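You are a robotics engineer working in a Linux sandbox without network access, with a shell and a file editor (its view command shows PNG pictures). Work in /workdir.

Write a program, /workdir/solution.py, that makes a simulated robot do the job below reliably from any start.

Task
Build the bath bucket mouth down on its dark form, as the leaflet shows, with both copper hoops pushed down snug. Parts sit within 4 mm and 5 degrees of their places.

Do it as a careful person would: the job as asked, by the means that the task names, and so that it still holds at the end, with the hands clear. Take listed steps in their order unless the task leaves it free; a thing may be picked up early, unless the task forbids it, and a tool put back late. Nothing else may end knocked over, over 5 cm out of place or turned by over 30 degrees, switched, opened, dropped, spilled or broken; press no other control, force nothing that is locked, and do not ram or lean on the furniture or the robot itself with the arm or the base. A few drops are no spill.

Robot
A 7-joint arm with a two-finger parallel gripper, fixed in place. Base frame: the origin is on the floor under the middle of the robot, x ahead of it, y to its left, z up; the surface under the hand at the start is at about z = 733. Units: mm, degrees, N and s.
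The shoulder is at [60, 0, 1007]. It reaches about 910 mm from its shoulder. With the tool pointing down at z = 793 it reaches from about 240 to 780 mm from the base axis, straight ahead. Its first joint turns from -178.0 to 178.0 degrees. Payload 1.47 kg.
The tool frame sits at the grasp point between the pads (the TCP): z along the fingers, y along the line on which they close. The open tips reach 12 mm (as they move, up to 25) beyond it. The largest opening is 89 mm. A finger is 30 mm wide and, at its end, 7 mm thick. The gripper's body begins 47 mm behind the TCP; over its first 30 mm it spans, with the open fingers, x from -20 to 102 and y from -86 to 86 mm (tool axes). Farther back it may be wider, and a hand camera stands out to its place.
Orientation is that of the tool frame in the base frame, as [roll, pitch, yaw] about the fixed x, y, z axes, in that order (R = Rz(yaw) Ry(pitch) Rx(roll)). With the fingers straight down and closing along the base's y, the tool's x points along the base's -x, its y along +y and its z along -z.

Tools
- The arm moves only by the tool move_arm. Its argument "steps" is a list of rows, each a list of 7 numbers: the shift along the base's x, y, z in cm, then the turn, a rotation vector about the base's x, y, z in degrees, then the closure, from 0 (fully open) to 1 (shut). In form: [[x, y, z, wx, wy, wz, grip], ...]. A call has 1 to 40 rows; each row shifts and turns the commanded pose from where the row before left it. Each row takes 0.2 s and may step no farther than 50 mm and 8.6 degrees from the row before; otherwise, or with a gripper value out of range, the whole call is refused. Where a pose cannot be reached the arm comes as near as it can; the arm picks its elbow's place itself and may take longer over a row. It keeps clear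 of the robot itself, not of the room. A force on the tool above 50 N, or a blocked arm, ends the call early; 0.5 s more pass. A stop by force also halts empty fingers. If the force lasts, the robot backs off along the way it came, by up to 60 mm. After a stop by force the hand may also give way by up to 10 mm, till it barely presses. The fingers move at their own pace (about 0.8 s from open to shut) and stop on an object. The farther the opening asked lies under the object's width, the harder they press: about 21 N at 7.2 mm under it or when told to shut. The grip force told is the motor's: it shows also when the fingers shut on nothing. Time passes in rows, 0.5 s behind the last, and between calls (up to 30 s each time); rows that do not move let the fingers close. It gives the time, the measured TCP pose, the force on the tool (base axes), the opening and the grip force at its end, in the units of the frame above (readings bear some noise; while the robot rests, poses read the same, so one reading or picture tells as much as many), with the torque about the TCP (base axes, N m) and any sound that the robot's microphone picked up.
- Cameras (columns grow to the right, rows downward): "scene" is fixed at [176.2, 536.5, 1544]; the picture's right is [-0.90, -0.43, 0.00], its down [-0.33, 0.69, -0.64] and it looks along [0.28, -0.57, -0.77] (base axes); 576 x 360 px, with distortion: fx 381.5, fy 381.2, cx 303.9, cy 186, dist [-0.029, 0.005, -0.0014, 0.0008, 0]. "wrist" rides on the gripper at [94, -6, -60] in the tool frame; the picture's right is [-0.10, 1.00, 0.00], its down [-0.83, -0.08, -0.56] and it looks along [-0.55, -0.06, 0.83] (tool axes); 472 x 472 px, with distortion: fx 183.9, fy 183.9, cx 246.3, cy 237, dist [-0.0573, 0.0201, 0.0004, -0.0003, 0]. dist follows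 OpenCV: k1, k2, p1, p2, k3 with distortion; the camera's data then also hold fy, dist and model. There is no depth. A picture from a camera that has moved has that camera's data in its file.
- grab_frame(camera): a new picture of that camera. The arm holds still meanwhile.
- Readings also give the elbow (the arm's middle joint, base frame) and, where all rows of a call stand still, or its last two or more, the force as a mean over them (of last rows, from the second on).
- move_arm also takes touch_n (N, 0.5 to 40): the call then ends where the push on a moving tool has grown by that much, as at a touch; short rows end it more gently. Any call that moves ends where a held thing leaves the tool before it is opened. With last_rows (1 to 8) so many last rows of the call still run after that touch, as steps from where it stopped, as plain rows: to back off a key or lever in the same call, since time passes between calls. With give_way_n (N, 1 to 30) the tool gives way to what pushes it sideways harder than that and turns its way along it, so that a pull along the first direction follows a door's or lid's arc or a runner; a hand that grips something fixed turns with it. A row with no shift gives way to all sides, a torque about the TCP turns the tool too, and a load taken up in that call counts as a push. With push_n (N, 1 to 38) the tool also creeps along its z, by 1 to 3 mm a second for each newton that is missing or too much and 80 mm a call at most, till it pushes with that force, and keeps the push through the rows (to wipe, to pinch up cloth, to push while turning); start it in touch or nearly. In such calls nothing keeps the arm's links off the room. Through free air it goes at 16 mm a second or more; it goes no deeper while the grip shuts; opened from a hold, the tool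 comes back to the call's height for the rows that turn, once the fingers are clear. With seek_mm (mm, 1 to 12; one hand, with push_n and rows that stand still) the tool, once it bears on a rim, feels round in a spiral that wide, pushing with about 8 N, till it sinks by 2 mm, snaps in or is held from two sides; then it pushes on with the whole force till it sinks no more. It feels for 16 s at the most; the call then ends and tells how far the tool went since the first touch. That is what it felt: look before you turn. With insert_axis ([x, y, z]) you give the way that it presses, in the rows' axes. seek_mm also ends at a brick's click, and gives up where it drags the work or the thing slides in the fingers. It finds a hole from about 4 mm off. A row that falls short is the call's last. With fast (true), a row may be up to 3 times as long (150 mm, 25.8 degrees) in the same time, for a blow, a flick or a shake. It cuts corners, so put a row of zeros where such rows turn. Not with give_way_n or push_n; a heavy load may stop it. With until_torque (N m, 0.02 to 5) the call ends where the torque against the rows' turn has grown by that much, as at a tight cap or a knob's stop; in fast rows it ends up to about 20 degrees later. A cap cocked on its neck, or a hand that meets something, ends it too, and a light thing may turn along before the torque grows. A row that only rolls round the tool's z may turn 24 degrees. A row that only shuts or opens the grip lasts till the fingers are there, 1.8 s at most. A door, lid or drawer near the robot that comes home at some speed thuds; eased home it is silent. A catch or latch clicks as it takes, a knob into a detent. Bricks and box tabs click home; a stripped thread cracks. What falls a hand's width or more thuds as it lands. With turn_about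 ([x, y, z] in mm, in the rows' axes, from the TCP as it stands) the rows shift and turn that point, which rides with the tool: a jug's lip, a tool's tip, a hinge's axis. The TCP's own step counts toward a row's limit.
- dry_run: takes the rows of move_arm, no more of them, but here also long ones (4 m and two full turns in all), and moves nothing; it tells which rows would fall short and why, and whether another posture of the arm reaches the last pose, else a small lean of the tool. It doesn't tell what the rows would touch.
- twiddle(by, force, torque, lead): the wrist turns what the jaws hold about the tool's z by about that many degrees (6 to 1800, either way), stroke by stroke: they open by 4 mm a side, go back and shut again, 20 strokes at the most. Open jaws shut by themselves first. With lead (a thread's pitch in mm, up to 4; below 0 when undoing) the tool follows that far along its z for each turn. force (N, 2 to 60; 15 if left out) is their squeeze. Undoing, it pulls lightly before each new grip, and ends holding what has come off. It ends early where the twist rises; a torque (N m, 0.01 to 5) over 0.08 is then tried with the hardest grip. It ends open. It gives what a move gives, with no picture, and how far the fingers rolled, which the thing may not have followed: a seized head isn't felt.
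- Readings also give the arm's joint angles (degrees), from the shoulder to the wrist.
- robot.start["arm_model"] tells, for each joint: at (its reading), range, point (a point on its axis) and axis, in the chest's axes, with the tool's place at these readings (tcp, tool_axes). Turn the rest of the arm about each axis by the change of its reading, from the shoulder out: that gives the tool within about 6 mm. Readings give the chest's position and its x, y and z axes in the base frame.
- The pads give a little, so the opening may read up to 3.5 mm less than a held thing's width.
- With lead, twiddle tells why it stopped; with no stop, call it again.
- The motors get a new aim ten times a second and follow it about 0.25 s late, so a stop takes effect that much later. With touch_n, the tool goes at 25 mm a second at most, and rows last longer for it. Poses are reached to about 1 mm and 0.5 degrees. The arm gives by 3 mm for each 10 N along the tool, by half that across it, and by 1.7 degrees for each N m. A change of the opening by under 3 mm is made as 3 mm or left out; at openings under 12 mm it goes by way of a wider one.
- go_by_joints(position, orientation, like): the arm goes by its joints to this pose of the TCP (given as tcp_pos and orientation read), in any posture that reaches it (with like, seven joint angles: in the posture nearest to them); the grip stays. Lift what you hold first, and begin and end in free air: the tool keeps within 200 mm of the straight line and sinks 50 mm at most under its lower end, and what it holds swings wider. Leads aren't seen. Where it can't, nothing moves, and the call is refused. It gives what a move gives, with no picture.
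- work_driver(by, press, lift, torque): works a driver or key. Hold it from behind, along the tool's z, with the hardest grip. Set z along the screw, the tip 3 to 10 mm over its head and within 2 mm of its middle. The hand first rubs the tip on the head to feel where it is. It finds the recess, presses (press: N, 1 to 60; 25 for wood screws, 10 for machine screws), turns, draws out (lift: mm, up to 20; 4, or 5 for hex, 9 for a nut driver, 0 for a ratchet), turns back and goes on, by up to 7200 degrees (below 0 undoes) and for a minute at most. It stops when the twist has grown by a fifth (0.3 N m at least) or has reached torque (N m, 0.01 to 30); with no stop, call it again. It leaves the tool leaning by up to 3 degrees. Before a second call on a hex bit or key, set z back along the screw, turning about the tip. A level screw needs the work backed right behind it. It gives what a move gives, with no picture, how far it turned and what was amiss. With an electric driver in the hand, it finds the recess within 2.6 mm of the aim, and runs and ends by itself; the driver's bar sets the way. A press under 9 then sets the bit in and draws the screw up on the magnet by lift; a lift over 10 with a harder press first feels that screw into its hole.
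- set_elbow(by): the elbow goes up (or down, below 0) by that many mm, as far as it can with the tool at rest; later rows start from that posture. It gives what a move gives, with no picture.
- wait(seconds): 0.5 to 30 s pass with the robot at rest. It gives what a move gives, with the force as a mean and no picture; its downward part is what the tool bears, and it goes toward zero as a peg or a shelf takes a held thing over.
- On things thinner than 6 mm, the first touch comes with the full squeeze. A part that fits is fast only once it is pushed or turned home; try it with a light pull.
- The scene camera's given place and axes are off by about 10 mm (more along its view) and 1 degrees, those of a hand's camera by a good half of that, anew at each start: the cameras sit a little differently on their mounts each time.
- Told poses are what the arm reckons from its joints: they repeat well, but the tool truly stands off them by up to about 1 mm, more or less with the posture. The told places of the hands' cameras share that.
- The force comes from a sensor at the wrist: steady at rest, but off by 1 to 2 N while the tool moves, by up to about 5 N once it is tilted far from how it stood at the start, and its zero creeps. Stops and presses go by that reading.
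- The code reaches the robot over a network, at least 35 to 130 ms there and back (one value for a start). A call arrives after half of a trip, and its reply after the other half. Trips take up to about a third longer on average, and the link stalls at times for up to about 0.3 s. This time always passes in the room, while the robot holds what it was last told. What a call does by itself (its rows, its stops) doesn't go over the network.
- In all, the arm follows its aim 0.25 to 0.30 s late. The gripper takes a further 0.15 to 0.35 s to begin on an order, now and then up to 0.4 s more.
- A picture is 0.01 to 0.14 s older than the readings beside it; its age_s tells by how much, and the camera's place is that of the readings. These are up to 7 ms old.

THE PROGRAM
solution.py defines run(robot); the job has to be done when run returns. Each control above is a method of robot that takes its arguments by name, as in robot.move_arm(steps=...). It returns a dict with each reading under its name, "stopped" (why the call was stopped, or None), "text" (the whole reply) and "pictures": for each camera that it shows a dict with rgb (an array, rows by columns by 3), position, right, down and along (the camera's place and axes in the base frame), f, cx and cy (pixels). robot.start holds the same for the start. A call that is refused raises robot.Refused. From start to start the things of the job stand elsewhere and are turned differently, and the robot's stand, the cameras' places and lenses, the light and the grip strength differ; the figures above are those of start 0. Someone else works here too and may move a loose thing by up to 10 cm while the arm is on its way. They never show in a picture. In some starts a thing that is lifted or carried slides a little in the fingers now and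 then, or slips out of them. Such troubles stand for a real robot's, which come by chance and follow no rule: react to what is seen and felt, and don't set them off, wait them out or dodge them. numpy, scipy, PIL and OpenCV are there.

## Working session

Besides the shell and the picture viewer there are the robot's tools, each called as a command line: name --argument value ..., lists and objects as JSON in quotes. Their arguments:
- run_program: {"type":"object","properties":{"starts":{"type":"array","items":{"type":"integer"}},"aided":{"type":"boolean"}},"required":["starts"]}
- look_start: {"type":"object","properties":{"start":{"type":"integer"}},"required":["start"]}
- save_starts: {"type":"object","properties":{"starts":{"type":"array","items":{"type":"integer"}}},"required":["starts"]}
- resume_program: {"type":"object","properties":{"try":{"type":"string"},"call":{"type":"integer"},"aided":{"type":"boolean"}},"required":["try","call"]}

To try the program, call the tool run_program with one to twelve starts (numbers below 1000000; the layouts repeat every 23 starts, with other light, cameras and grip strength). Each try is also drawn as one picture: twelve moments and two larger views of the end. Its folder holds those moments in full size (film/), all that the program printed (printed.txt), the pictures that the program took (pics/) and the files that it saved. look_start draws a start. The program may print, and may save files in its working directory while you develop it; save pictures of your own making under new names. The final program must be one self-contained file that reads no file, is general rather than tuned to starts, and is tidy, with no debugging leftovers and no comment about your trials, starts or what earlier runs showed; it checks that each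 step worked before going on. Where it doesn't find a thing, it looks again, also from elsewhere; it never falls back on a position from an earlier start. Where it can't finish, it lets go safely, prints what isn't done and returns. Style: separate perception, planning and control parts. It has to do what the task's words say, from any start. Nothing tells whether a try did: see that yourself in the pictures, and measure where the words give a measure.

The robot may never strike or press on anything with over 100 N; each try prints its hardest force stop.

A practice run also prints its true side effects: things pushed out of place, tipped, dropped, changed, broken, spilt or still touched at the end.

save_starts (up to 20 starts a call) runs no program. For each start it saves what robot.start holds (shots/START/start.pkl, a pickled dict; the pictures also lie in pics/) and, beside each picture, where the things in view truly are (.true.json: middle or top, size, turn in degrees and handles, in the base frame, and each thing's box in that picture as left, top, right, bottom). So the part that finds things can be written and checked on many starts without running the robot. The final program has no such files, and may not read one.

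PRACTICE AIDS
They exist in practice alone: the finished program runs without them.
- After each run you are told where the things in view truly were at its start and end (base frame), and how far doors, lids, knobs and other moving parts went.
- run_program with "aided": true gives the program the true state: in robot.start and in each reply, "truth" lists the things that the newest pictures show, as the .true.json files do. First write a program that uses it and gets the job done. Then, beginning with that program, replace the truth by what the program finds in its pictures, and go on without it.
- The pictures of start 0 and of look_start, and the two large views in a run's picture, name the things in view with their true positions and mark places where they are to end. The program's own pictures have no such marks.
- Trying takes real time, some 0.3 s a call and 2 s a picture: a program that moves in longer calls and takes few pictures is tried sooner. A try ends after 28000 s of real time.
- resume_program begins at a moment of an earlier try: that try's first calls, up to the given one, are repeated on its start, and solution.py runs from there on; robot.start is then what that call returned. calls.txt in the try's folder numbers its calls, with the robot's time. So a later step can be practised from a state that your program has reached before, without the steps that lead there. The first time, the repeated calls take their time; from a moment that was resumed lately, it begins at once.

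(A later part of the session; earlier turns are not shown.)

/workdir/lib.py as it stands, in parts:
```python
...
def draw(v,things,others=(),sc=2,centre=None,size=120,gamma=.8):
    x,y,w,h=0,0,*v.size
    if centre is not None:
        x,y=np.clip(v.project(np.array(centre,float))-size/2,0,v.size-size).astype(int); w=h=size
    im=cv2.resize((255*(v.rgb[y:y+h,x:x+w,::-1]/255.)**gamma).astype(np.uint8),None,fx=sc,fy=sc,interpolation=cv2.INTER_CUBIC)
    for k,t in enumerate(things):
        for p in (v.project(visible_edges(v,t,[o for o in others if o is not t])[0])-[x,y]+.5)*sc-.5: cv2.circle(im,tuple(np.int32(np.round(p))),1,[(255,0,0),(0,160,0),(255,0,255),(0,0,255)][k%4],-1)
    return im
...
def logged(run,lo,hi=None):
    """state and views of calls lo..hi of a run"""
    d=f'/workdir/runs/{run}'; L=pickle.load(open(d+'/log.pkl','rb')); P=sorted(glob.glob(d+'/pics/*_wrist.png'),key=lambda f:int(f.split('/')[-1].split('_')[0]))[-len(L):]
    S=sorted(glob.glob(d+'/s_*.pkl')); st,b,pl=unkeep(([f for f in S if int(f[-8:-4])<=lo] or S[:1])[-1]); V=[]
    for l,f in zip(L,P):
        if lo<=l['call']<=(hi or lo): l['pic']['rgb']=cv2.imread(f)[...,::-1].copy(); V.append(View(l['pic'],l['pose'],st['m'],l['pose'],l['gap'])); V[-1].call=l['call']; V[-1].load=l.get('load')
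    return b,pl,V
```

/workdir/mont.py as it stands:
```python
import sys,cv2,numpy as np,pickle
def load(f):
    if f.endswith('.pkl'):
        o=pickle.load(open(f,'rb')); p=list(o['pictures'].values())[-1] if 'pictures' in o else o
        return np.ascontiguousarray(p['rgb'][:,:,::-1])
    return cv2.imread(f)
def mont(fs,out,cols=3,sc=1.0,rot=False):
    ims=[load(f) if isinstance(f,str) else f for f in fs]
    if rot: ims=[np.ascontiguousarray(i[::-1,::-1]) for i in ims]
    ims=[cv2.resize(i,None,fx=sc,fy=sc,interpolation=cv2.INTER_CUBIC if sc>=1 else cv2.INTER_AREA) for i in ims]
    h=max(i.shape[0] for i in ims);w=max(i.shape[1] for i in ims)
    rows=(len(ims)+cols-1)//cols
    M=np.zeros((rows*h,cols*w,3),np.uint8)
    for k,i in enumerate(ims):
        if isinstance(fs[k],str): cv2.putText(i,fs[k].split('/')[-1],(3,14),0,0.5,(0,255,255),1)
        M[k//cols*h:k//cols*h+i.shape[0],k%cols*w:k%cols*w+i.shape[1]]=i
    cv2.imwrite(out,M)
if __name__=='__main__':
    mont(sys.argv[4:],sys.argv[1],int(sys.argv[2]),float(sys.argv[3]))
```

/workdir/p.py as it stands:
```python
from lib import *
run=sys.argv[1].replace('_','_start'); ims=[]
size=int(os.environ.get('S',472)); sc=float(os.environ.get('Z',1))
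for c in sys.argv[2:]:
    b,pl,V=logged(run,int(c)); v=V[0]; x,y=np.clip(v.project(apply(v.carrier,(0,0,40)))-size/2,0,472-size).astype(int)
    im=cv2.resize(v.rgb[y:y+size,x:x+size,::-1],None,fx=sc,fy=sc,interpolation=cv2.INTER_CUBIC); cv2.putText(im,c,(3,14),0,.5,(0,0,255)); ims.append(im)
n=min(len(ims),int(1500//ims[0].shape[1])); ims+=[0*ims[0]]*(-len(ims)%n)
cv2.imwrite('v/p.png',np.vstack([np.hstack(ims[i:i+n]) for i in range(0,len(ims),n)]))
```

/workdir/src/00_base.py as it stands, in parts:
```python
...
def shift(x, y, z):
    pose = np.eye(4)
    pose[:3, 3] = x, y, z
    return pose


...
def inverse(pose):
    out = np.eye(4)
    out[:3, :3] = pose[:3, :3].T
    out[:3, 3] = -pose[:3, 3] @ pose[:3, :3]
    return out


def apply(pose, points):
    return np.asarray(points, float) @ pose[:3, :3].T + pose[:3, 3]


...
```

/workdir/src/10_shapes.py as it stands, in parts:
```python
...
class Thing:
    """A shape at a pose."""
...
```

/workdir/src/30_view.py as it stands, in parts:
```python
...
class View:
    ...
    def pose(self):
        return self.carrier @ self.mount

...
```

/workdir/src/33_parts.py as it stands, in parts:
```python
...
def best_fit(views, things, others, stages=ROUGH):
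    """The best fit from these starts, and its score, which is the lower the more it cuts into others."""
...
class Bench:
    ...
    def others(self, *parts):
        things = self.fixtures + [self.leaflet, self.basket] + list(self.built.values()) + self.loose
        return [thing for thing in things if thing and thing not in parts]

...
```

resume_program --try "028_start14" --call 499

```text
start 14: the program ran to its end; ended at 1362 s after 384 calls; force stops 0; side effects: none; picture: runs/029_start14/film.png
truly, at the start (base frame, mm): bucket bottom middle [400.0, 175.0, 821.0], turned 179.0 degrees; bucket stave middle [558.0, 72.0, 794.0], turned 89.0 degrees; bucket stave middle [566.0, 110.0, 794.0], turned 88.0 degrees; bucket stave middle [649.0, 185.0, 741.0], turned 142.0 degrees; bucket stave middle [556.0, 172.0, 769.0], turned 177.0 degrees; bucket stave middle [561.0, 223.0, 794.0], turned 89.0 degrees; bucket stave middle [562.0, 261.0, 794.0], turned 89.0 degrees; bucket stave middle [551.0, -248.0, 794.0], turned -91.0 degrees; bucket stave middle [550.0, -287.0, 794.0], turned -91.0 degrees; bucket stave middle [455.0, -375.0, 761.0], turned 7.0 degrees; bucket stave middle [548.0, -361.0, 794.0], turned -91.0 degrees; bucket stave middle [547.0, -399.0, 794.0], turned -91.0 degrees; bucket stave middle [546.0, -437.0, 794.0], turned -91.0 degrees; large copper hoop middle [400.0, 175.0, 752.0], turned 89.0 degrees; small copper hoop middle [350.0, -394.0, 752.0], turned -88.0 degrees; bucket form middle [450.0, -85.0, 787.0], turned -91.0 degrees
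truly, at the end (base frame, mm): bucket bottom middle [451.0, -86.0, 833.0], turned 149.0 degrees; bucket stave middle [495.0, -13.0, 807.0], turned 59.0 degrees; bucket stave middle [525.0, -45.0, 806.0], turned 29.0 degrees; bucket stave middle [379.0, -42.0, 807.0], turned 149.0 degrees; bucket stave middle [453.0, -1.0, 806.0], turned 89.0 degrees; bucket stave middle [366.0, -84.0, 806.0], turned 179.0 degrees; bucket stave middle [377.0, -126.0, 809.0], turned -151.0 degrees; bucket stave middle [535.0, -88.0, 806.0], turned -1.0 degrees; bucket stave middle [491.0, -160.0, 806.0], turned -61.0 degrees; bucket stave middle [411.0, -13.0, 827.0], turned 119.0 degrees; bucket stave middle [407.0, -158.0, 807.0], turned -121.0 degrees; bucket stave middle [523.0, -130.0, 806.0], turned -31.0 degrees; bucket stave middle [449.0, -170.0, 806.0], turned -91.0 degrees; large copper hoop middle [451.0, -86.0, 783.0], turned 89.0 degrees; small copper hoop middle [451.0, -86.0, 831.0], turned -89.0 degrees; bucket form middle [451.0, -86.0, 787.0], turned -91.0 degrees
resumed 028_start14/s_0499.pkl
missing 0
```

```bash
cd /workdir && grep -v touch runs/029_start14/trace.txt | cut -c1-110; ls runs/029_start14/film
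```

```text
 500     0 STEP the large hoop
 500     0  pick [-57 260   8] h168 x0.0 z1.0 c0 -> [  0   0 117] h0 x0.0 z1.0
 507   764   seen 0.57 [-0.1 -0.1  0. ] [-0.3  0.3  0. ] [-57 260   8] h82 x-0.0 z1.0
 512   773  picked True 3.6 3.39 [ 1.1 -0.9 -1.7]
 516   776   load 0.53 [-0.3 -0.5 -2.5] [-0.1 -1.2  0.1]
 519   779   load 0.54 [-0.1 -0.1 -0.1] [-0.  -0.1  0. ]
 522   782   load 0.54 [ 0.  -0.  -0.1] [ 0.  -0.1 -0. ]
 546   813 HOOP 0.6 [ 0.4  0.2 44.2] [ 0.3 -6.  -0. ]
 551   824 press 30 6 46.87 [ 2.3 -0.1 -0.1] [ 1.2 -1.  -0.3]
 558   839 press 210 6 49.5 [ 0.8 -1.2 -0.2] [-0.8 -0.9  4.1]
 565   854 press 120 6 48.28 [ 0.8 -1.  -0.3] [ 1.1 -1.8  1.4]
 572   868 press 300 6 47.48 [ 1.  -1.1 -0.3] [ 0.8 -1.1 -0.2]
 592   893 HOOP 0.6 [ 1.8 -0.2 39.2] [2.8 4.7 0.2]
 597   904 press 60 15 44.05 [ 0.7 -1.2  0. ] [ 0.5 -1.   4.2]
 604   918 press 240 15 45.56 [ 0.6 -1.3 -0.2] [-3.2 -0.3 10.4]
 611   934 press 150 15 47.48 [ 0.9 -0.9 -0.3] [ 0.5 -1.  -0.1]
 618   949 press 330 15 43.34 [ 1.  -1.5 -0.2] [ 1.6 -2.1  0.5]
 638   973 HOOP 0.61 [ 1.4 -1.1 38.2] [ 2.6  5.5 -0. ]
 643   985 press 30 30 43.54 [ 1.1 -1.5  0.2] [ 0.9 -1.4  3.1]
 650   999 press 210 30 45.86 [-0.1 -1.4  0. ] [-2.   0.  10.3]
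 657  1015 press 120 30 45.66 [ 1.1 -1.2 -0.1] [-2.  -1.6  9. ]
 663  1028 press 300 30 43.85 [ 1.  -1.3  0.1] [-1.8  0.2  7.5]
 683  1052 HOOP 0.61 [ 0.6 -0.9 32.9] [ 1.1  5.4 -0. ]
 683  1052 STEP the small hoop
 683  1052  pick [ -93 -311    8] h-155 x0.0 z1.0 c0 -> [  0   0 117] h0 x0.0 z1.0
 689  1062   seen 0.55 [-0.3 -0.1  0. ] [-0.3 -0.   0. ] [ -94 -311    8] h130 x0.0 z1.0
 694  1070  picked True 3.6 3.39 [ 1.  -0.8 -1.1]
 698  1076   load 0.52 [-0.2  0.2 -3. ] [-0.  -1.2 -0.1]
 701  1079   load 0.52 [ 0.  -0.  -0.2] [ 0.  -0.2 -0. ]
 704  1082   load 0.5 [-0.3  0.1 -0.4] [ 0.2  0.  -0. ]
 728  1111 HOOP 0.62 [-1.3  0.3 89.4] [-2.2 -4.8  0.4]
 733  1121 press 30 6 111.23 [ 0.9 -0.9  0.1] [ 1.  -0.6  0.7]
 740  1132 press 210 6 113.15 [ 0.8 -1.   0.1] [ 0.7 -1.2  0. ]
 747  1147 press 120 6 93.38 [0.7 0.  0.5] [-1.2 -0.8  4.2]
 754  1160 press 300 6 98.12 [ 0.9 -1.2  0.3] [ 0.6 -1.1  1. ]
 774  1186 HOOP 0.63 [-1.1  0.4 91.4] [-0.1 -4.1  0.2]
 779  1198 press 60 15 95.49 [ 0.9 -1.1 -0.1] [-2.4 -0.7  8.7]
 786  1211 press 240 15 95.19 [ 0.8 -1.1  0.1] [ 0.5 -0.8  5.6]
 793  1226 press 150 15 92.87 [ 0.7 -1.2  0.3] [ 0.9 -1.1  0.4]
 800  1239 press 330 15 96.3 [ 1.1 -1.   0.4] [-2.5  0.1  9.4]
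 820  1263 HOOP 0.58 [ 0.  -0.1 92.2] [ 0.7 -0.3 -0. ]
 825  1275 press 30 30 93.58 [2.4 0.  0.6] [-4.1 -0.3 14. ]
 831  1288 press 210 30 93.98 [ 0.6 -1.2  0.5] [-2.5  2.5 14.3]
 838  1303 press 120 30 92.97 [ 0.8 -0.9  0.5] [-4.  -0.7 11.1]
 845  1316 press 300 30 93.88 [ 1.1 -1.   0.3] [-1.9  1.3 12.9]
 865  1340 HOOP 0.55 [ 0.5  0.1 90.3] [ 1.9 -0.3  0.1]
00_0s.png
01_36s.png
02_108s.png
03_151s.png
04_211s.png
05_329s.png
06_453s.png
07_690s.png
08_809s.png
09_949s.png
10_1166s.png
11_1362s.png
```

View /workdir/runs/029_start14/film.png

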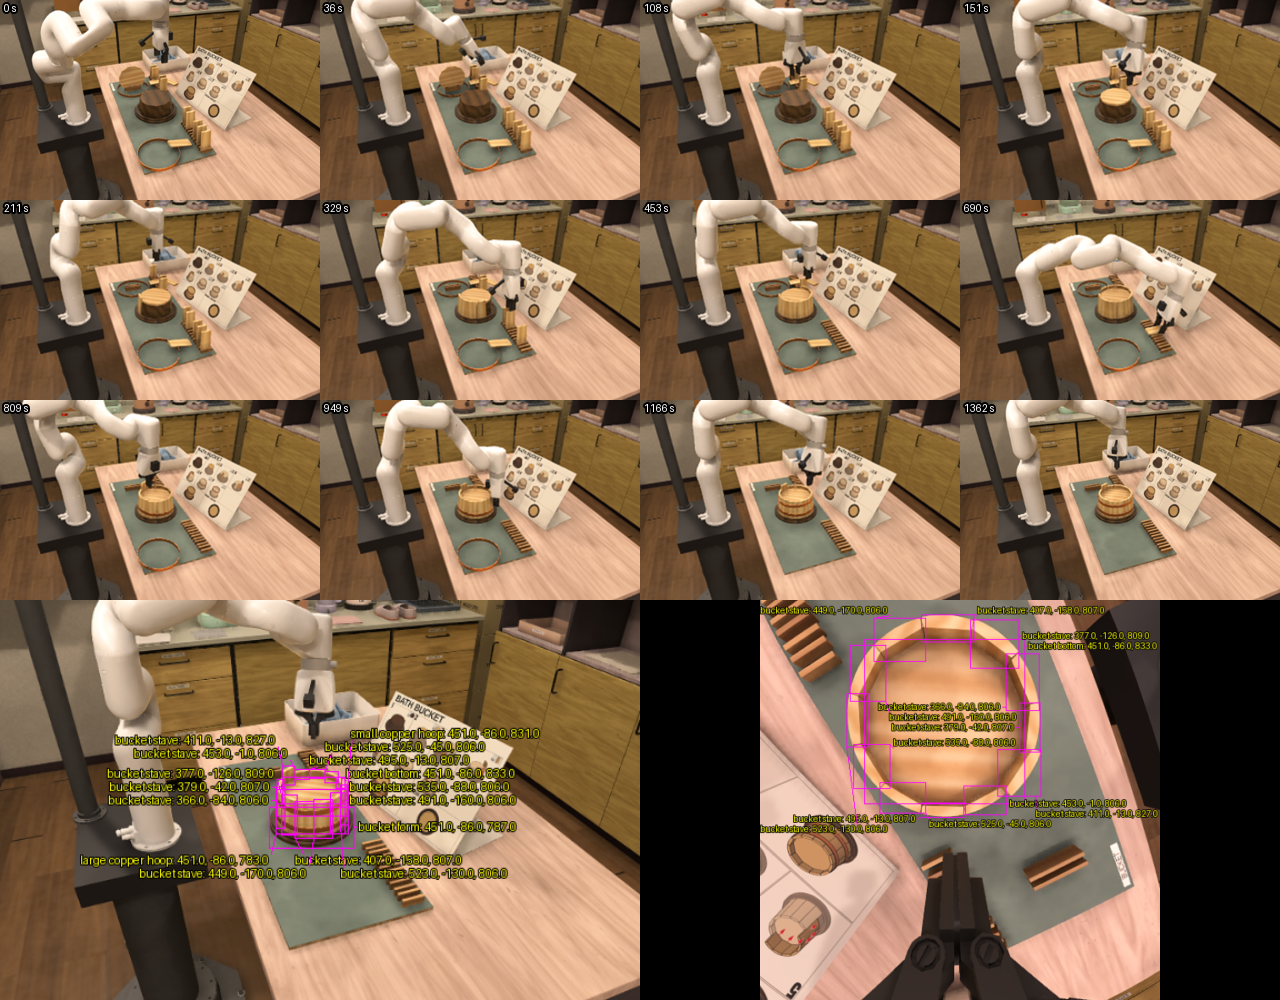

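```bash
cd /workdir && cat > t4.py <<'E'
from lib import *
ims=[]
for c in (546,592,638,683,728,774,820,865):
    b,pl,V=logged('029_start14',c-19,c); out=[]
    for n in range(1,13):
        p=b.built[f'stave {n}']; t,s=best_fit(V,[Thing(p.shape,p.pose@shift(0,0,z)) for z in (0,5,10,15,20)],b.others(p)); out.append(round((inverse(p.pose)@t.pose)[2,3]))
    print(c,out)
    v=min(V,key=lambda v:apply(inverse(b.board),v.eye)[0]+.5*apply(inverse(b.board),v.eye)[1]); ims.append(draw(v,[],sc=1.8,centre=apply(b.board,(0,0,70)),size=200))
cv2.imwrite('v/p.png',np.vstack([np.hstack(ims[:4]),np.hstack(ims[4:])]))
print([apply(inverse(b.board),v.eye).round().tolist() for v in V])
E
python t4.py
```

```text
546 [0, 3, 0, 0, 0, 0, 1, 0, 0, 0, 26, 2]
592 [1, 4, 0, 0, 0, 0, 1, 0, 0, 0, 23, 2]
638 [1, 3, 1, 0, 0, 1, 1, 1, 0, 0, 22, 1]
683 [0, 3, 1, 0, 0, 0, 1, 1, 0, 0, 21, 1]
728 [1, 3, 0, 0, 0, 1, 1, 1, 1, 0, 21, 1]
774 [1, 3, 1, 1, 0, 1, 1, 1, 1, 0, 21, 1]
820 [1, 3, 1, 0, 0, 1, 1, 1, 1, 0, 22, 2]
865 [2, 4, 1, 0, 0, 0, 1, 1, 2, 1, 22, 2]
[[-11.0, -133.0, 294.0], [9.0, 32.0, 295.0], [115.0, 93.0, 299.0], [113.0, -103.0, 299.0], [-80.0, -13.0, 291.0], [-114.0, 147.0, 292.0]]
```

View /workdir/v/p.png

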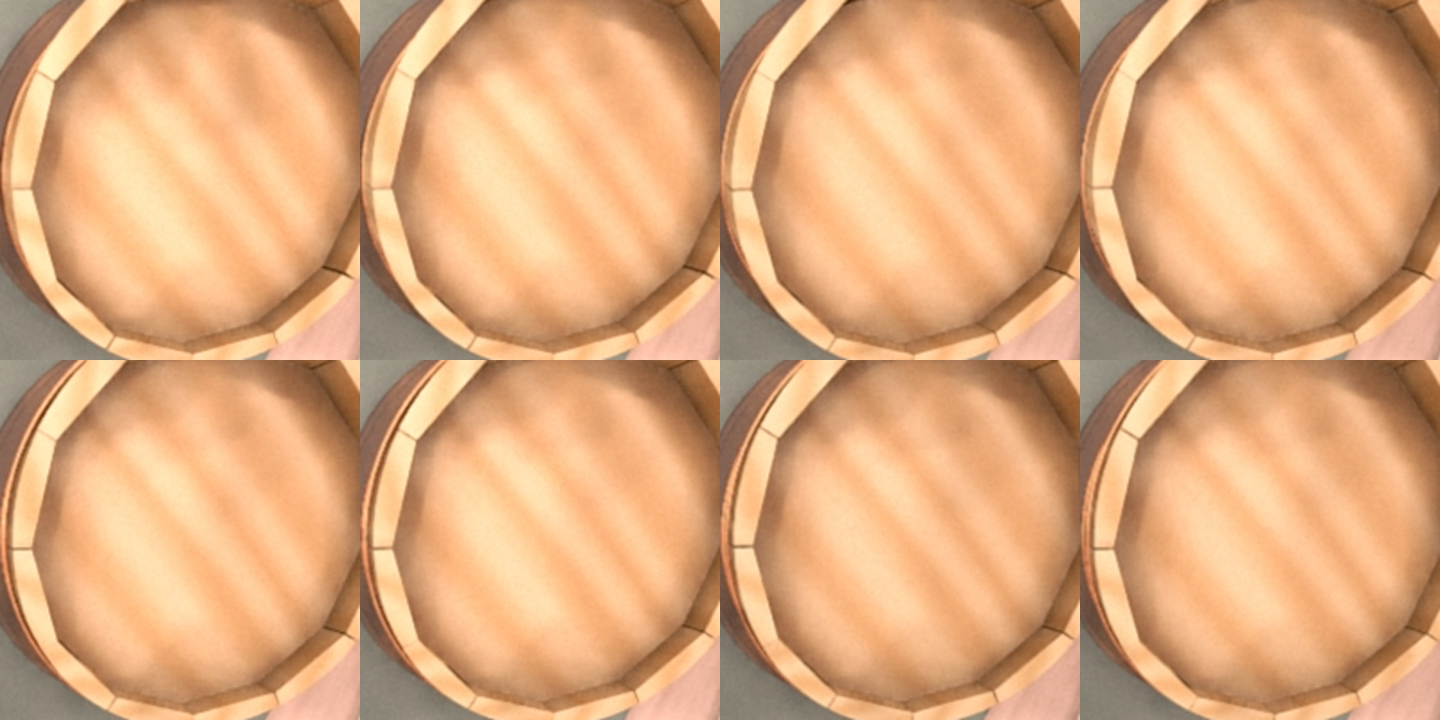

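```bash
cd /workdir && cat > t4.py <<'E'
from lib import *
for run,lo,hi in (('029_start14',516,522),('028_start14',515,515)):
    b,pl,V=logged(run,lo,hi); out=[]
    for n in range(1,13):
        p=b.built[f'stave {n}']; t,s=best_fit(V,[Thing(p.shape,p.pose@shift(0,0,z)) for z in (0,5,10,15,20,25)],b.others(p)); out.append(round((inverse(p.pose)@t.pose)[2,3]))
    print(out)
E
python t4.py; python p.py 029_14 516 522 530
```

```text
[0, 10, 0, -1, 0, -1, 2, 9, 1, 0, 1, 1]
[25, 0, 0, 2, 2, 5, 4, 0, 2, 0, 0, 0]Traceback (most recent call last):
  File "/workdir/p.py", line 5, in <module>
    b,pl,V=logged(run,int(c)); v=V[0]; x,y=np.clip(v.project(apply(v.carrier,(0,0,40)))-size/2,0,472-size).astype(int)
                                 ~^^^
IndexError: list index out of range
```

View /workdir/v/p.png

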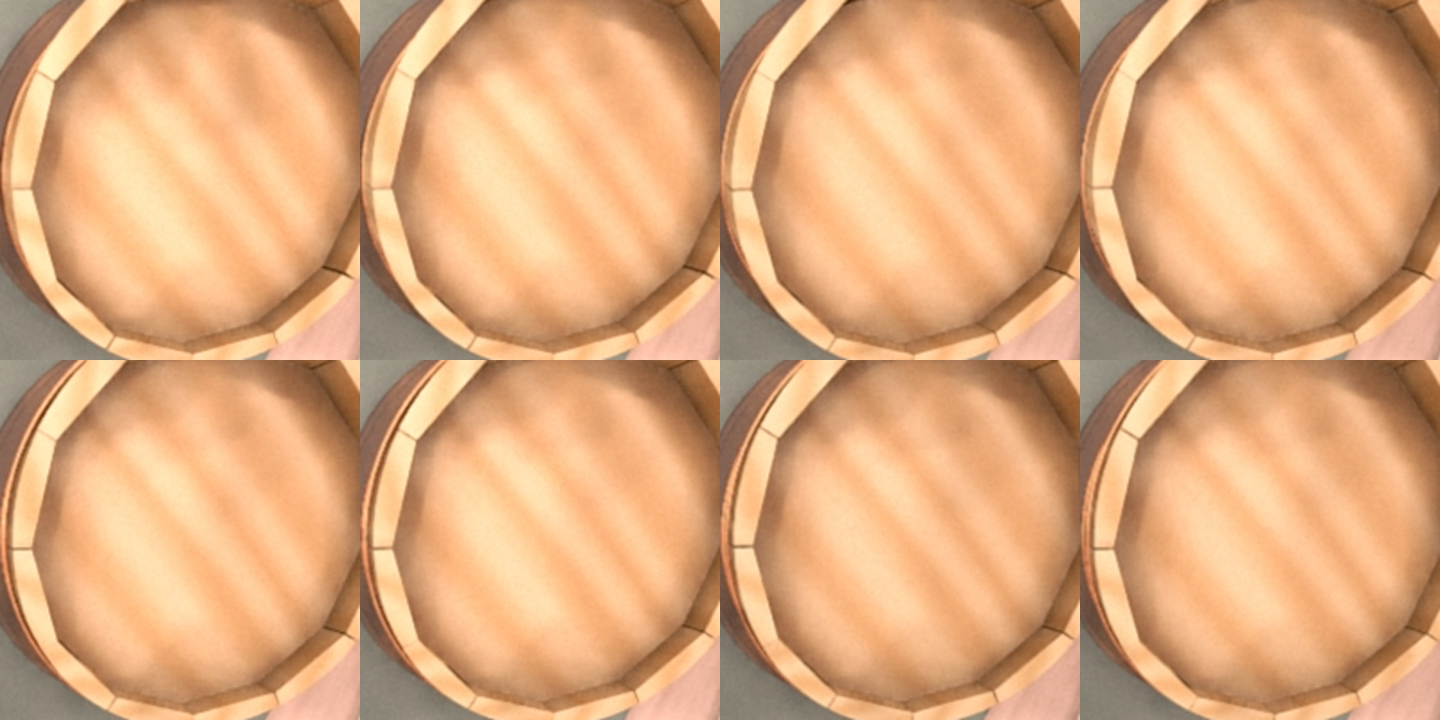

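```bash
cd /workdir && wc -l src/*.py dev.py x1.py && cat src/62_builder.py && cat x1.py && cat dev.py
```

```text
   107 src/00_base.py
   125 src/10_shapes.py
    97 src/20_kit.py
   189 src/30_view.py
    61 src/31_board.py
    78 src/32_lines.py
   299 src/33_parts.py
   189 src/40_space.py
   112 src/41_grips.py
   220 src/42_plans.py
    89 src/50_arm.py
   107 src/60_scout.py
   146 src/61_handler.py
   101 src/62_builder.py
    73 dev.py
    21 x1.py
  2014 total
# ======================================================================================
# Control: the job
# ======================================================================================

MOST_TROUBLES = 4


class Builder(Handler):
    """Goes through the steps of the leaflet."""

    def loose_part(self, name):
        parts = self.bench.loose_of(self.bench.places[name].shape)
        if not parts:
            raise Trouble(f"{name} is not in sight")
        return parts[0]

    def confirm(self, name, views):
        """Counts a part as built in if the views show it in its place."""
        place = self.bench.places[name]
        found, score = fit(views, place, self.bench.others(), ROUGH, STEADY)
        offset, spin = map(np.linalg.norm, difference(place.pose, found.pose))
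        if score < 0.45 or offset > 3.5 or spin > 4.5:
            raise Trouble(f"{name} does not sit in its place")
        self.bench.built[name] = place

    def lay_bottom(self, name):
        arm, kit, home = self.arm, self.bench.kit, self.bench.places[name]
        move = self.strategy.for_bottom(self.loose_part(name))
        if move is None:
            raise Trouble("there is no way to grip the bottom")
        if not self.pick(move):
            return
        self.bring_over(move.place, 15 * UP)
        arm.settle(self.tool_for(move.place, UP), step=8)
        self.check_grip()
        self.release(10)
        arm.grip(0)
        inward = -move.place[:3, 0]
        pushed = frame(home.centre + 4 * UP - (kit.bottom_apothem + fingertip(0)) * inward, inward, y=arm.pose[:3, 1])
        arm.settle(moved(pushed, -(OVERHANG + 5) * inward))
        arm.move(pushed, step=4)
        arm.move_by(-30 * inward)
        self.confirm(name, self.look_round(home.centre))

    def stand_stave(self, name):
        bench, seat = self.bench, self.bench.places[name].pose
        move = self.strategy.next_for_seat(seat)
        if move is None:
            raise Trouble("no stave that can be gripped is in sight")
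        if isinstance(move, Push):
            self.push(move)
        elif self.pick(move):
            if move.place is not seat:
                self.put_aside(move)
                return
            foot = shift(0, 0, -bench.kit.stave_length / 2)
            self.insert(seat @ foot @ shift(-0.6, 0, 0) @ turn(0, 1, 0) @ inverse(foot), bench.kit.lip - bench.kit.floor, 6)
            self.release()
            self.confirm(name, [self.arm.look()])

    def fit_hoop(self, name):
        arm = self.arm
        move = self.strategy.for_hoop(self.loose_part(name))
        if move is None:
            raise Trouble(f"there is no way to grip {name}")
        if not self.pick(move):
            return
        self.bring_over(move.place, 45 * UP)
        for height in (25, 12):
            arm.settle(self.tool_for(move.place, height * UP), step=8)
            self.check_load()
        arm.settle(self.tool_for(move.place, 8 * UP), step=8)
        arm.touch(self.tool_for(move.place), force=4)
        self.release()
        self.bench.built[name] = self.bench.places[name]

    def missing(self):
        return [name for name in self.bench.places if name not in self.bench.built]

    def take_stock(self):
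        self.bench.survey(self.look_round())

    def step(self, name):
        kit = self.bench.kit
        steps = {kit.bottom: self.lay_bottom, kit.stave: self.stand_stave}
        steps.get(self.bench.places[name].shape, self.fit_hoop)(name)

    def build(self):
        self.strategy = Strategy(self.planner, self.bench)
        for attempt in range(MOST_TROUBLES):
            try:
                if attempt:
                    self.let_go()
                    self.take_stock()
                while self.missing():
                    self.step(self.missing()[0])
                return
            except Trouble as trouble:
                print(f"Trouble: {trouble}")


def press(w,name,az,force,top):
    a,b=w.arm,w.bench; k=b.kit
    def at(h,out): return b.board@turn(0,0,az)@shift(k.outer_radius(h)+15+out,0,h+fingertip(0))@turn(180,0,0)
    if w.kinematics.posture(at(top,0)) is None: return
    w.travel(at(top+10,6)); a.settle(at(top+8,0.3),step=4); f=a.force
    a.touch(at(top-14,0.3),force=force,step=1.5); h=apply(inverse(b.board),a.pose[:3,3])[2]-fingertip(0)
    say('press',az,force,h/k.scale,f,a.force); a.move(at(h+10,6),step=10)
def seehoop(w,name):
    b=w.bench; V=w.look_round(b.board[:3,3]); p=b.places[name]
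    t,s=best_fit(V,[p.moved(z*UP,(x,y,0)) for z in (-10,0,10,20) for x,y in ((0,0),(6,0),(-6,0),(0,6),(0,-6))],b.others(p))
    D=inverse(b.board)@t.pose; say('HOOP',s,D[:3,3]/b.kit.scale,eul(D)); return D[2,3]+b.kit.hoop_height/2+95*np.hypot(*D[2,:2])
old_fit=Builder.fit_hoop
def fh(w,name):
    old_fit(w,name)
    if name not in w.bench.built: return
    hoop=w.bench.built.pop(name); w.arm.grip(0); top=seehoop(w,name)
    for f in (6,15,30):
        for az in (30,210,120,300): press(w,name,az+30*(f==15),f,top)
        top=seehoop(w,name)
    w.bench.built[name]=hoop
Builder.fit_hoop=fh
import pickle,os,traceback,time,glob
np.set_printoptions(precision=1,suppress=True,linewidth=200)
LOG=[]; FULL={}; CALLS=[0]; NOW=[0]
def say(*a):
    with open('trace.txt','a') as f: print(f'{CALLS[0]:4d} {NOW[0]:5.0f}',*[round(float(x),2) if isinstance(x,(float,np.floating)) else x for x in a],file=f)
def look(self,name=''):
    picture = self.robot.grab_frame(camera="wrist")["pictures"]["wrist"]
    LOG.append(dict(name=name,call=CALLS[0],cam='wrist',pic={k:v for k,v in picture.items() if k!='rgb'},pose=self.pose.copy(),gap=self.gap))
    return View(picture, self.pose, self.mount, self.pose, self.gap)
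Arm.look=look
def eul(T): return Rotation.from_matrix(T[:3,:3]).as_euler('xyz',degrees=True)
def delta(A,B): D=inverse(A)@B; return f'{D[:3,3]} {eul(D)}'
class Counted:
    def __init__(s,r): s.r=r; s.start=r.start; s.Refused=r.Refused
    def __getattr__(s,n):
        def f(**k):
            CALLS[0]+=1; FULL[CALLS[0]]=[n,k]; o=getattr(s.r,n)(**k); NOW[0]=o.get('time_s',NOW[0]); FULL[CALLS[0]].append({a:b for a,b in o.items() if a!='pictures'})
            if o.get('stopped') and 'touch_n' not in k: say('STOP',o['stopped'],o['force'])
            if o.get('sound') or 'thud' in o.get('text',''): say('SOUND',o.get('sound'))
            return o
        return f
def keep(w,name):
    b=w.bench; k=b.kit; kinds={k.stave:0,k.bottom:1,k.hoops[0]:2,k.hoops[1]:3}
    st=getattr(w,'st',None) or {k:w.arm.robot.start[k] for k in ('arm_model','chest position','chest axes')}
    pickle.dump(dict(s=k.scale,B=b.board,m=w.arm.mount,st=st,opening=w.arm.opening,loose=[(kinds[t.shape],t.pose) for t in b.loose],built={n:t.pose for n,t in b.built.items()},
      obst=[t and (t.shape.corners,t.pose) for t in (b.leaflet,b.basket)],call=CALLS[0],joints=w.arm.joints),open(name,'wb'))
def unkeep(f):
    d=pickle.load(open(f,'rb')); k=Kit(d['s']); b=Bench(k,d['B']); sh=[k.stave,k.bottom,*k.hoops]
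    b.loose=[Thing(sh[i],p) for i,p in d['loose']]; b.built={n:Thing(b.places[n].shape,p) for n,p in dict(d['built']).items()}
    b.leaflet,b.basket=[o and Thing(loft(*np.split(o[0],2),7),o[1]) for o in d['obst']]
    return d,b,Planner(d['st'],d['m'][:3,3])
def resume(robot):
    q=np.array(robot.start['joint angles']) if 'joint angles' in robot.start else None; r=robot.r.wait(seconds=0.5)
    fs=sorted(glob.glob('/workdir/runs/*/s_*.pkl'))[::-1]
    f=min(fs,key=lambda f:np.abs(pickle.load(open(f,'rb'))['joints']-r['joint angles']).max().round(1))
    d,b,pl=unkeep(f); w=Builder.__new__(Builder); w.st=d['st']; CALLS[0]=d['call']+1; print('resumed',f[14:])
    a=w.arm=Arm.__new__(Arm); a.robot=robot; a.note(r); a.mount=d['m']; a.opening=d['opening']
    w.planner=pl; w.kinematics=pl.kinematics; w.bench=b; w.load=w.job=w.just_seen=None; w.strategy=Strategy(pl,b)
    return w
def spy(cls,name,after=None,before=None):
    g=globals(); old=getattr(cls,name) if cls else g[name]
    def new(*a,**k):
        if before: before(*a,**k)
        r=old(*a,**k)
        if after: after(r,*a,**k)
        return r
    setattr(cls,name,new) if cls else g.__setitem__(name,new)
def where(b,t): P=inverse(b.board)@(t.pose if hasattr(t,'pose') else t); return f'{P[:3,3].round().astype(int)} h{heading(P[:3,2]):.0f} x{P[2,0]:.1f} z{P[2,2]:.1f}'
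def spies():
    spy(Builder,'step',before=lambda w,n:(keep(w,f's_{CALLS[0]:04d}.pkl'),say('STEP',n)))
    spy(Handler,'pick',lambda r,w,m:say(' picked',r,w.arm.gap,m.grasp.grip.width,w.arm.force),lambda w,m:say(' pick',where(w.bench,m.part),f'c{m.grasp.cost:.0f} ->',where(w.bench,m.place)))
    spy(Handler,'push',None,lambda w,m:say(' push',where(w.bench,m.part),'->',where(w.bench,m.track[-1]),f'lean {angle_between(m.way[0][:3,2],-UP):.0f} g{m.opening}'))
    spy(Bench,'find_again',lambda r,b,V,t,*g:say('  seen',EdgeMatch(V,[r],b.others(r),2).score(),delta(t.pose,r.pose),where(b,r)))
    spy(Bench,'survey',lambda r,b,V:say('survey',len(b.built),[where(b,t) for t in b.loose if not b.is_racked(t)],len(b.loose)))
    spy(None,'fit_load',lambda r,v,l:(LOG[-1].update(load=l.pose,radius=l.shape.radius),say('  load',r[1],delta(l.pose,r[0].pose))))
    spy(Arm,'touch',lambda r,a,*p,**k:(a.stopped or r>1) and say('  touch',k['force'],r,a.force,(a.stopped or '')[:30]))
    def conf(w,n,V):
        p=w.bench.places[n]; t,s=fit(V,p,w.bench.others(),ROUGH,STEADY); say('  confirm',s,delta(p.pose,t.pose))
    spy(Builder,'confirm',None,conf)
    spy(Trouble,'__init__',None,lambda s,m:say('TROUBLE',m))
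def run(robot):
    robot=Counted(robot); spies()
    try:
        if robot.start.get('time_s',1)>0: w=resume(robot)
        else: w=Builder(robot); w.find_bench()
        main(w)
    except Exception as e: print('EXC',repr(e),[(f.name,f.lineno) for f in traceback.extract_tb(e.__traceback__)][-4:])
    finally: pickle.dump(LOG,open('log.pkl','wb')); pickle.dump(FULL,open('full.pkl','wb'))
def main(w):
    try: w.build()
    finally:
        print('missing',len(w.missing()))
        if not w.job: w.look_round(w.bench.board[:3,3])
```

```bash
cd /workdir && cat src/50_arm.py src/60_scout.py src/61_handler.py
```

```text
# ======================================================================================
# Control: the arm
# ======================================================================================

WIDE_OPEN = 89.0


def camera_pose(picture):
    return frame(picture["position"], picture["along"], x=picture["right"])


class Arm:
    """Moves and readings. Each move starts from the measured pose, so errors do not add up."""

    def __init__(self, robot):
        self.robot = robot
        self.note(robot.start)
        self.opening = self.gap
        self.mount = inverse(self.pose) @ camera_pose(robot.start["pictures"]["wrist"])

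    def note(self, reply):
        self.pose, self.joints = pose_of(reply), np.array(reply["joint angles"])
        self.gap, self.force = reply["finger_gap"], np.array(reply["force"])
        self.stopped = reply.get("stopped")

    def row(self, offset=(0, 0, 0), spin=(0, 0, 0)):
        closure = np.clip(1 - self.opening / WIDE_OPEN, 0, 1)
        return [float(value) for value in (*np.divide(offset, 10), *spin, closure)]

    def run_rows(self, rows, **options):
        for first in range(0, len(rows), 40):
            self.note(self.robot.move_arm(steps=rows[first:first + 40], **options))
            if self.stopped:
                break

    def rows_through(self, poses, step, step_angle=8.0):
        way = [self.pose]
        for pose in poses:
            way += between(way[-1], pose, step, step_angle)
        return [self.row(*difference(a, b)) for a, b in zip(way, way[1:])]

    def move(self, *poses, step=40.0):
        """Goes straight through the poses, so many mm a row."""
        self.run_rows(self.rows_through(poses, step) + [self.row()])
        if self.stopped:
            raise Trouble(f"a move was stopped: {self.stopped}")

    def move_by(self, offset, step=40.0):
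        self.move(moved(self.pose, offset), step=step)

    def settle(self, pose, step=40.0):
        """Goes to the pose, and makes up for what it falls short by."""
        self.move(pose, step=step)
        offset, spin = difference(self.pose, pose)
        if np.linalg.norm(offset) > 0.3 or np.linalg.norm(spin) > 0.15:
            self.move(pose)
        if np.linalg.norm(difference(self.pose, pose)[0]) > 3:
            raise Trouble("the arm fell short of a pose")

    def touch(self, *poses, force, step=2.0):
        """Goes through the poses until the push has grown by the force. Tells how far short it stayed."""
        self.run_rows(self.rows_through(poses, step), touch_n=force)
        return float(np.linalg.norm(difference(self.pose, poses[-1])[0]))

    def rest(self):
        """Holds still for a steady reading of the force."""
        self.run_rows([self.row()] * 2)
        return self.force

    def grip(self, opening):
        self.opening = opening
        self.run_rows([self.row()] * 2)

    def swing(self, way, joints):
        """Goes to the joints, or else straight through the poses that they lead along."""
        angles = Rotation.from_matrix(way[-1][:3, :3]).as_euler("xyz", degrees=True)
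        try:
            self.note(self.robot.go_by_joints(position=way[-1][:3, 3].tolist(), orientation=angles.tolist(),
                                              like=joints.tolist()))
        except self.robot.Refused:
            self.move(*way)
        if self.stopped:
            raise Trouble(f"a move was stopped: {self.stopped}")

    def look(self):
        picture = self.robot.grab_frame(camera="wrist")["pictures"]["wrist"]
        return View(picture, self.pose, self.mount, self.pose, self.gap)


# ======================================================================================
# Control: looking round and getting about
# ======================================================================================

SURVEY_PASSES = ((-60, 230, -130, 5), (70, 210, 0, 30), (40, 220, 120, 15))
SURVEY_SIDES = (-350, -175, 0, 190, 380)


class Scout:
    """The arm with what it knows of its bench."""

    def __init__(self, robot):
        self.arm = Arm(robot)
        self.planner = Planner(robot.start, self.arm.mount[:3, 3])
        self.kinematics = self.planner.kinematics
        self.bench = self.load = None

    def swing(self, joints):
        self.arm.swing([pose for _, pose in self.kinematics.sweep(self.arm.joints, joints)], joints)

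    def travel(self, goal):
        """Goes to a pose in free air, over everything on the bench."""
        arm = self.arm
        above, stops = self.planner.route(Space(self.bench.others()), arm.pose, arm.joints, goal, arm.gap, self.load)
        if above[2, 3] > arm.pose[2, 3] + 1:
            arm.move(above)
        for joints in stops:
            self.swing(joints)
        arm.move(goal, step=20)

    def viewpoint(self, point, twist, pitch):
        """The downward pose at the point, drawn in as far as the reach asks for."""
        inward = -level(self.kinematics.bearing(point))
        for way in (*range(0, 200, 20), -40, -80, -120):
            pose = self.planner.downward(point + way * inward, twist, pitch)
            if self.kinematics.posture(pose) is not None:
                return pose
        raise Trouble("a viewpoint is out of reach")

    def look_from(self, pose):
        self.travel(pose)
        return self.arm.look()

    def look_from_above(self, point):
        self.swing(self.kinematics.posture(self.viewpoint(point, 0, 15)))
        self.arm.rest()
        return self.arm.look()

    def look_round(self, point=None):
        """Views from three sides, of the whole bench or of the surroundings of a point."""
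        views, board, sides = [], self.bench.board, SURVEY_SIDES
        if point is not None:
            sides = np.clip(apply(inverse(board), point)[1], -270, 300) + np.array([-90, 90])
        for x, height, twist, pitch in SURVEY_PASSES[::1 if self.arm.joints[6] < 0 else -1]:
            views += [self.look_from(self.viewpoint(apply(board, (x, y, height)), twist, pitch)) for y in sides]
            sides = sides[::-1]
        return views

    def look_closely(self, pose):
        """Views from beside a pose and from the pose itself, where the hand stays."""
        space, arm = Space(self.bench.others()), self.arm
        for back, aside in itertools.product((20, 50, 90), (45, -45)):
            way = [pose @ shift(0, aside, -back), pose @ shift(0, 0, -back), pose]
            if (self.planner.is_clear(space, way[:2], arm.gap, margin=8)
                    and self.planner.is_clear(space, way[1:], arm.gap, margin=0)
                    and self.planner.arm_is_clear(space, self.kinematics.follow(way))):
                first = self.look_from(way[0])
                arm.move(*way[1:], step=20)
                return [first, arm.look()]
        return self.look_round(pose[:3, 3]) + [self.look_from(pose)]

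    def find_bench(self):
        """Finds the board, calibrates the camera on it and finds all parts."""
        arm = self.arm
        views = [View(picture, np.eye(4), camera_pose(picture), arm.pose, arm.gap)
                 for picture in arm.robot.start["pictures"].values()]
        height = self.kinematics.shoulder[2] - 268
        for bearings in ((), (-40, 20, 80), (140, -100)):
            views += [self.look_from_above(480 * level(bearing) + (height + 400) * UP) for bearing in bearings]
            board = find_board(views, height)
            overview = [self.look_from_above(apply(board, (-40, y, 340))) for y in (150, -150)]
            views += overview
            self.bench = Bench(Kit(1.0), find_board(views, height))
            close = overview + self.look_round()
            kit, board, score = calibrate(close, self.bench.board)
            if score > 0.38:
                self.bench = Bench(kit, board)
                self.feel_height()
                self.bench.survey(close)
                return
        raise Trouble("the work board was not found")

    def feel_height(self):
        """Touches the form's top, and corrects the heights that the camera tells."""
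        arm, kit, board = self.arm, self.bench.kit, self.bench.board
        contact = self.planner.downward(apply(board, (0, 0, kit.deck + fingertip(0))), arm.joints[6] / 2)
        self.travel(moved(contact, 130 * UP))
        arm.grip(0)
        arm.move(moved(contact, 6 * UP))
        if arm.touch(moved(contact, -7 * UP), force=3, step=0.7) < 1.5:
            raise Trouble("the form was not felt where it was seen")
        error = arm.pose[2, 3] - contact[2, 3] + 0.3
        arm.mount[2, 3] -= error
        self.bench = Bench(kit, moved(board, error * UP))
        arm.move(moved(contact, 130 * UP))


# ======================================================================================
# Control: handling parts
# ======================================================================================


class Handler(Scout):
    """Carries out transfers and pushes. `job` is the transfer of the part in the hand."""

    def __init__(self, robot):
        super().__init__(robot)
        self.strategy = self.job = self.just_seen = None

    def reach_in(self, pose):
        """Goes the last bit of the way to a part, and gives up if the fingers meet something."""
        start = self.arm.pose
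        if self.arm.touch(pose, force=8, step=4) > 3:
            self.arm.move(start, step=15)
            raise Trouble("the fingers met something on their way in")
        self.arm.move(pose)

    def pick(self, move):
        """Has a close look at the part, grips it and lifts it. Tells whether the plan still held."""
        arm = self.arm
        arm.grip(move.grasp.opening)
        if move.part is self.just_seen:
            self.travel(move.grasp.before)
        else:
            self.just_seen = self.bench.find_again(self.look_closely(move.grasp.before), move.part)
            before, move = arm.pose, self.strategy.again(move, self.just_seen)
            if move is None or max(map(np.linalg.norm, difference(before, move.grasp.before))) > 25:
                return False
            arm.opening = move.grasp.opening
            arm.move(move.grasp.before, step=15)
        self.just_seen = None
        self.reach_in(move.grasp.pose)
        self.bench.loose.remove(move.part)
        self.job, self.load = move, Thing(move.part.shape, inverse(move.grasp.pose) @ move.part.pose)
        self.close_on(move.grasp)
        if arm.touch(moved(arm.pose, move.lift), force=35, step=5) > 10:
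            raise Trouble("a part did not come free")
        self.check_grip()
        return True

    def close_on(self, grasp):
        """Shuts the fingers; again a little higher if they catch on the support."""
        arm = self.arm
        arm.grip(0)
        for height in (1.2, 2.4):
            if arm.gap > grasp.grip.width + 3.5:
                arm.grip(grasp.opening)
                arm.move(moved(grasp.pose, height * UP))
                arm.grip(0)
        self.check_grip()

    def is_holding(self):
        width = self.job.grasp.grip.width
        return self.arm.gap > max(width - 5, width / 3)

    def check_grip(self):
        if not self.is_holding():
            raise Trouble("the part is not between the fingers")
        if self.arm.gap > self.job.grasp.grip.width + 4:
            raise Trouble("the fingers hold something other than was meant")

    def check_load(self):
        """Looks how the part sits in the hand by now."""
        self.check_grip()
        load, score = fit_load(self.arm.look(), self.load)
        if score < 0.35:
            raise Trouble("the part in the hand is not seen where it should be")
        self.load = load

    def tool_for(self, place, offset=(0, 0, 0)):
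        return moved(place @ inverse(self.load.pose), offset)

    def bring_over(self, place, offset):
        """Carries the load to near its place, and makes sure that it can be set down as it sits in the hand."""
        self.travel(self.tool_for(place, offset))
        self.check_load()
        if self.planner.room(Space(self.bench.others()), self.tool_for(place), self.arm.gap) < 0:
            raise Trouble("the part has slid too far in the fingers")

    def insert(self, place, depth, outward):
        """Lowers a stave's foot into a groove of this depth, coming from a little outward."""
        arm, across = self.arm, unit(place[:3, 0] * (1, 1, 0))
        self.bring_over(place, (depth + 25) * UP + 2 * outward * across)
        for error in (0, 0, -1.2, 1.2, -2.4, 2.4):
            entry = moved(place, (depth + 4) * UP + error * across)
            if arm.touch(self.tool_for(entry, outward * across), self.tool_for(entry), force=4, step=4) < 2.5:
                self.check_load()
                arm.settle(self.tool_for(entry), step=3)
                if arm.touch(self.tool_for(entry, -(depth + 5) * UP), force=5, step=1.5) < 6:
                    self.check_grip()
                    return
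            arm.move_by(10 * UP + outward * across, step=8)
            self.check_load()
        raise Trouble("a stave's foot did not go into its groove")

    def release(self, spare=14):
        """Opens the fingers and draws them off the part. Gives the part as it was left."""
        arm = self.arm
        part = Thing(self.load.shape, arm.pose @ self.load.pose)
        arm.grip(self.job.grasp.grip.width + spare)
        self.job = self.load = None
        arm.move(arm.pose @ shift(0, 0, -30), step=10)
        return part

    def put_aside(self, move):
        """Stands a stave in a slot, or lays it flat."""
        if move.place[2, 2] > 0.5:
            self.insert(move.place, self.bench.kit.slot_height, 0)
        else:
            self.bring_over(move.place, 30 * UP)
            self.arm.move(self.tool_for(move.place), step=10)
            self.arm.touch(self.tool_for(move.place, (1 - HOVER) * UP), force=3)
        self.bench.loose.append(self.release())

    def push(self, move):
        """Has a close look at a lying stave, pushes it if it is still there, and finds it again."""
        arm, bench, part = self.arm, self.bench, move.part
        arm.grip(move.opening)
        above = moved(move.way[0], LIFT * UP)
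        if part is not self.just_seen:
            self.just_seen = bench.find_again(self.look_round(part.centre), part)
            return
        self.strategy.pushed_from.append(part)
        self.travel(above)
        self.reach_in(move.way[0])
        arm.touch(*move.way[1:], force=7, step=6)
        arm.move_by(RUN_UP * unit(difference(move.way[-1], move.way[-2])[0]))
        arm.touch(moved(arm.pose, 20 * UP), force=8, step=5)
        guesses = [bench.settled(Thing(part.shape, pose)).moved(0 * UP, spin * UP)
                   for pose in move.track[1::2] for spin in (0, 12, -12, 25, -25)]
        self.just_seen = bench.find_again(self.look_round(guesses[-1].centre), part, guesses)

    def let_go(self):
        """Puts back what the hand holds, as far as it can, and opens the fingers."""
        if self.job and self.is_holding():
            home = self.job.grasp.pose
            if max(map(np.linalg.norm, difference(self.arm.pose, home))) > LIFT + 5:
                self.travel(moved(home, self.job.lift))
            self.arm.touch(home, force=5, step=3)
            self.release(self.job.grasp.opening - self.job.grasp.grip.width)
        self.job = self.load = self.just_seen = None
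```

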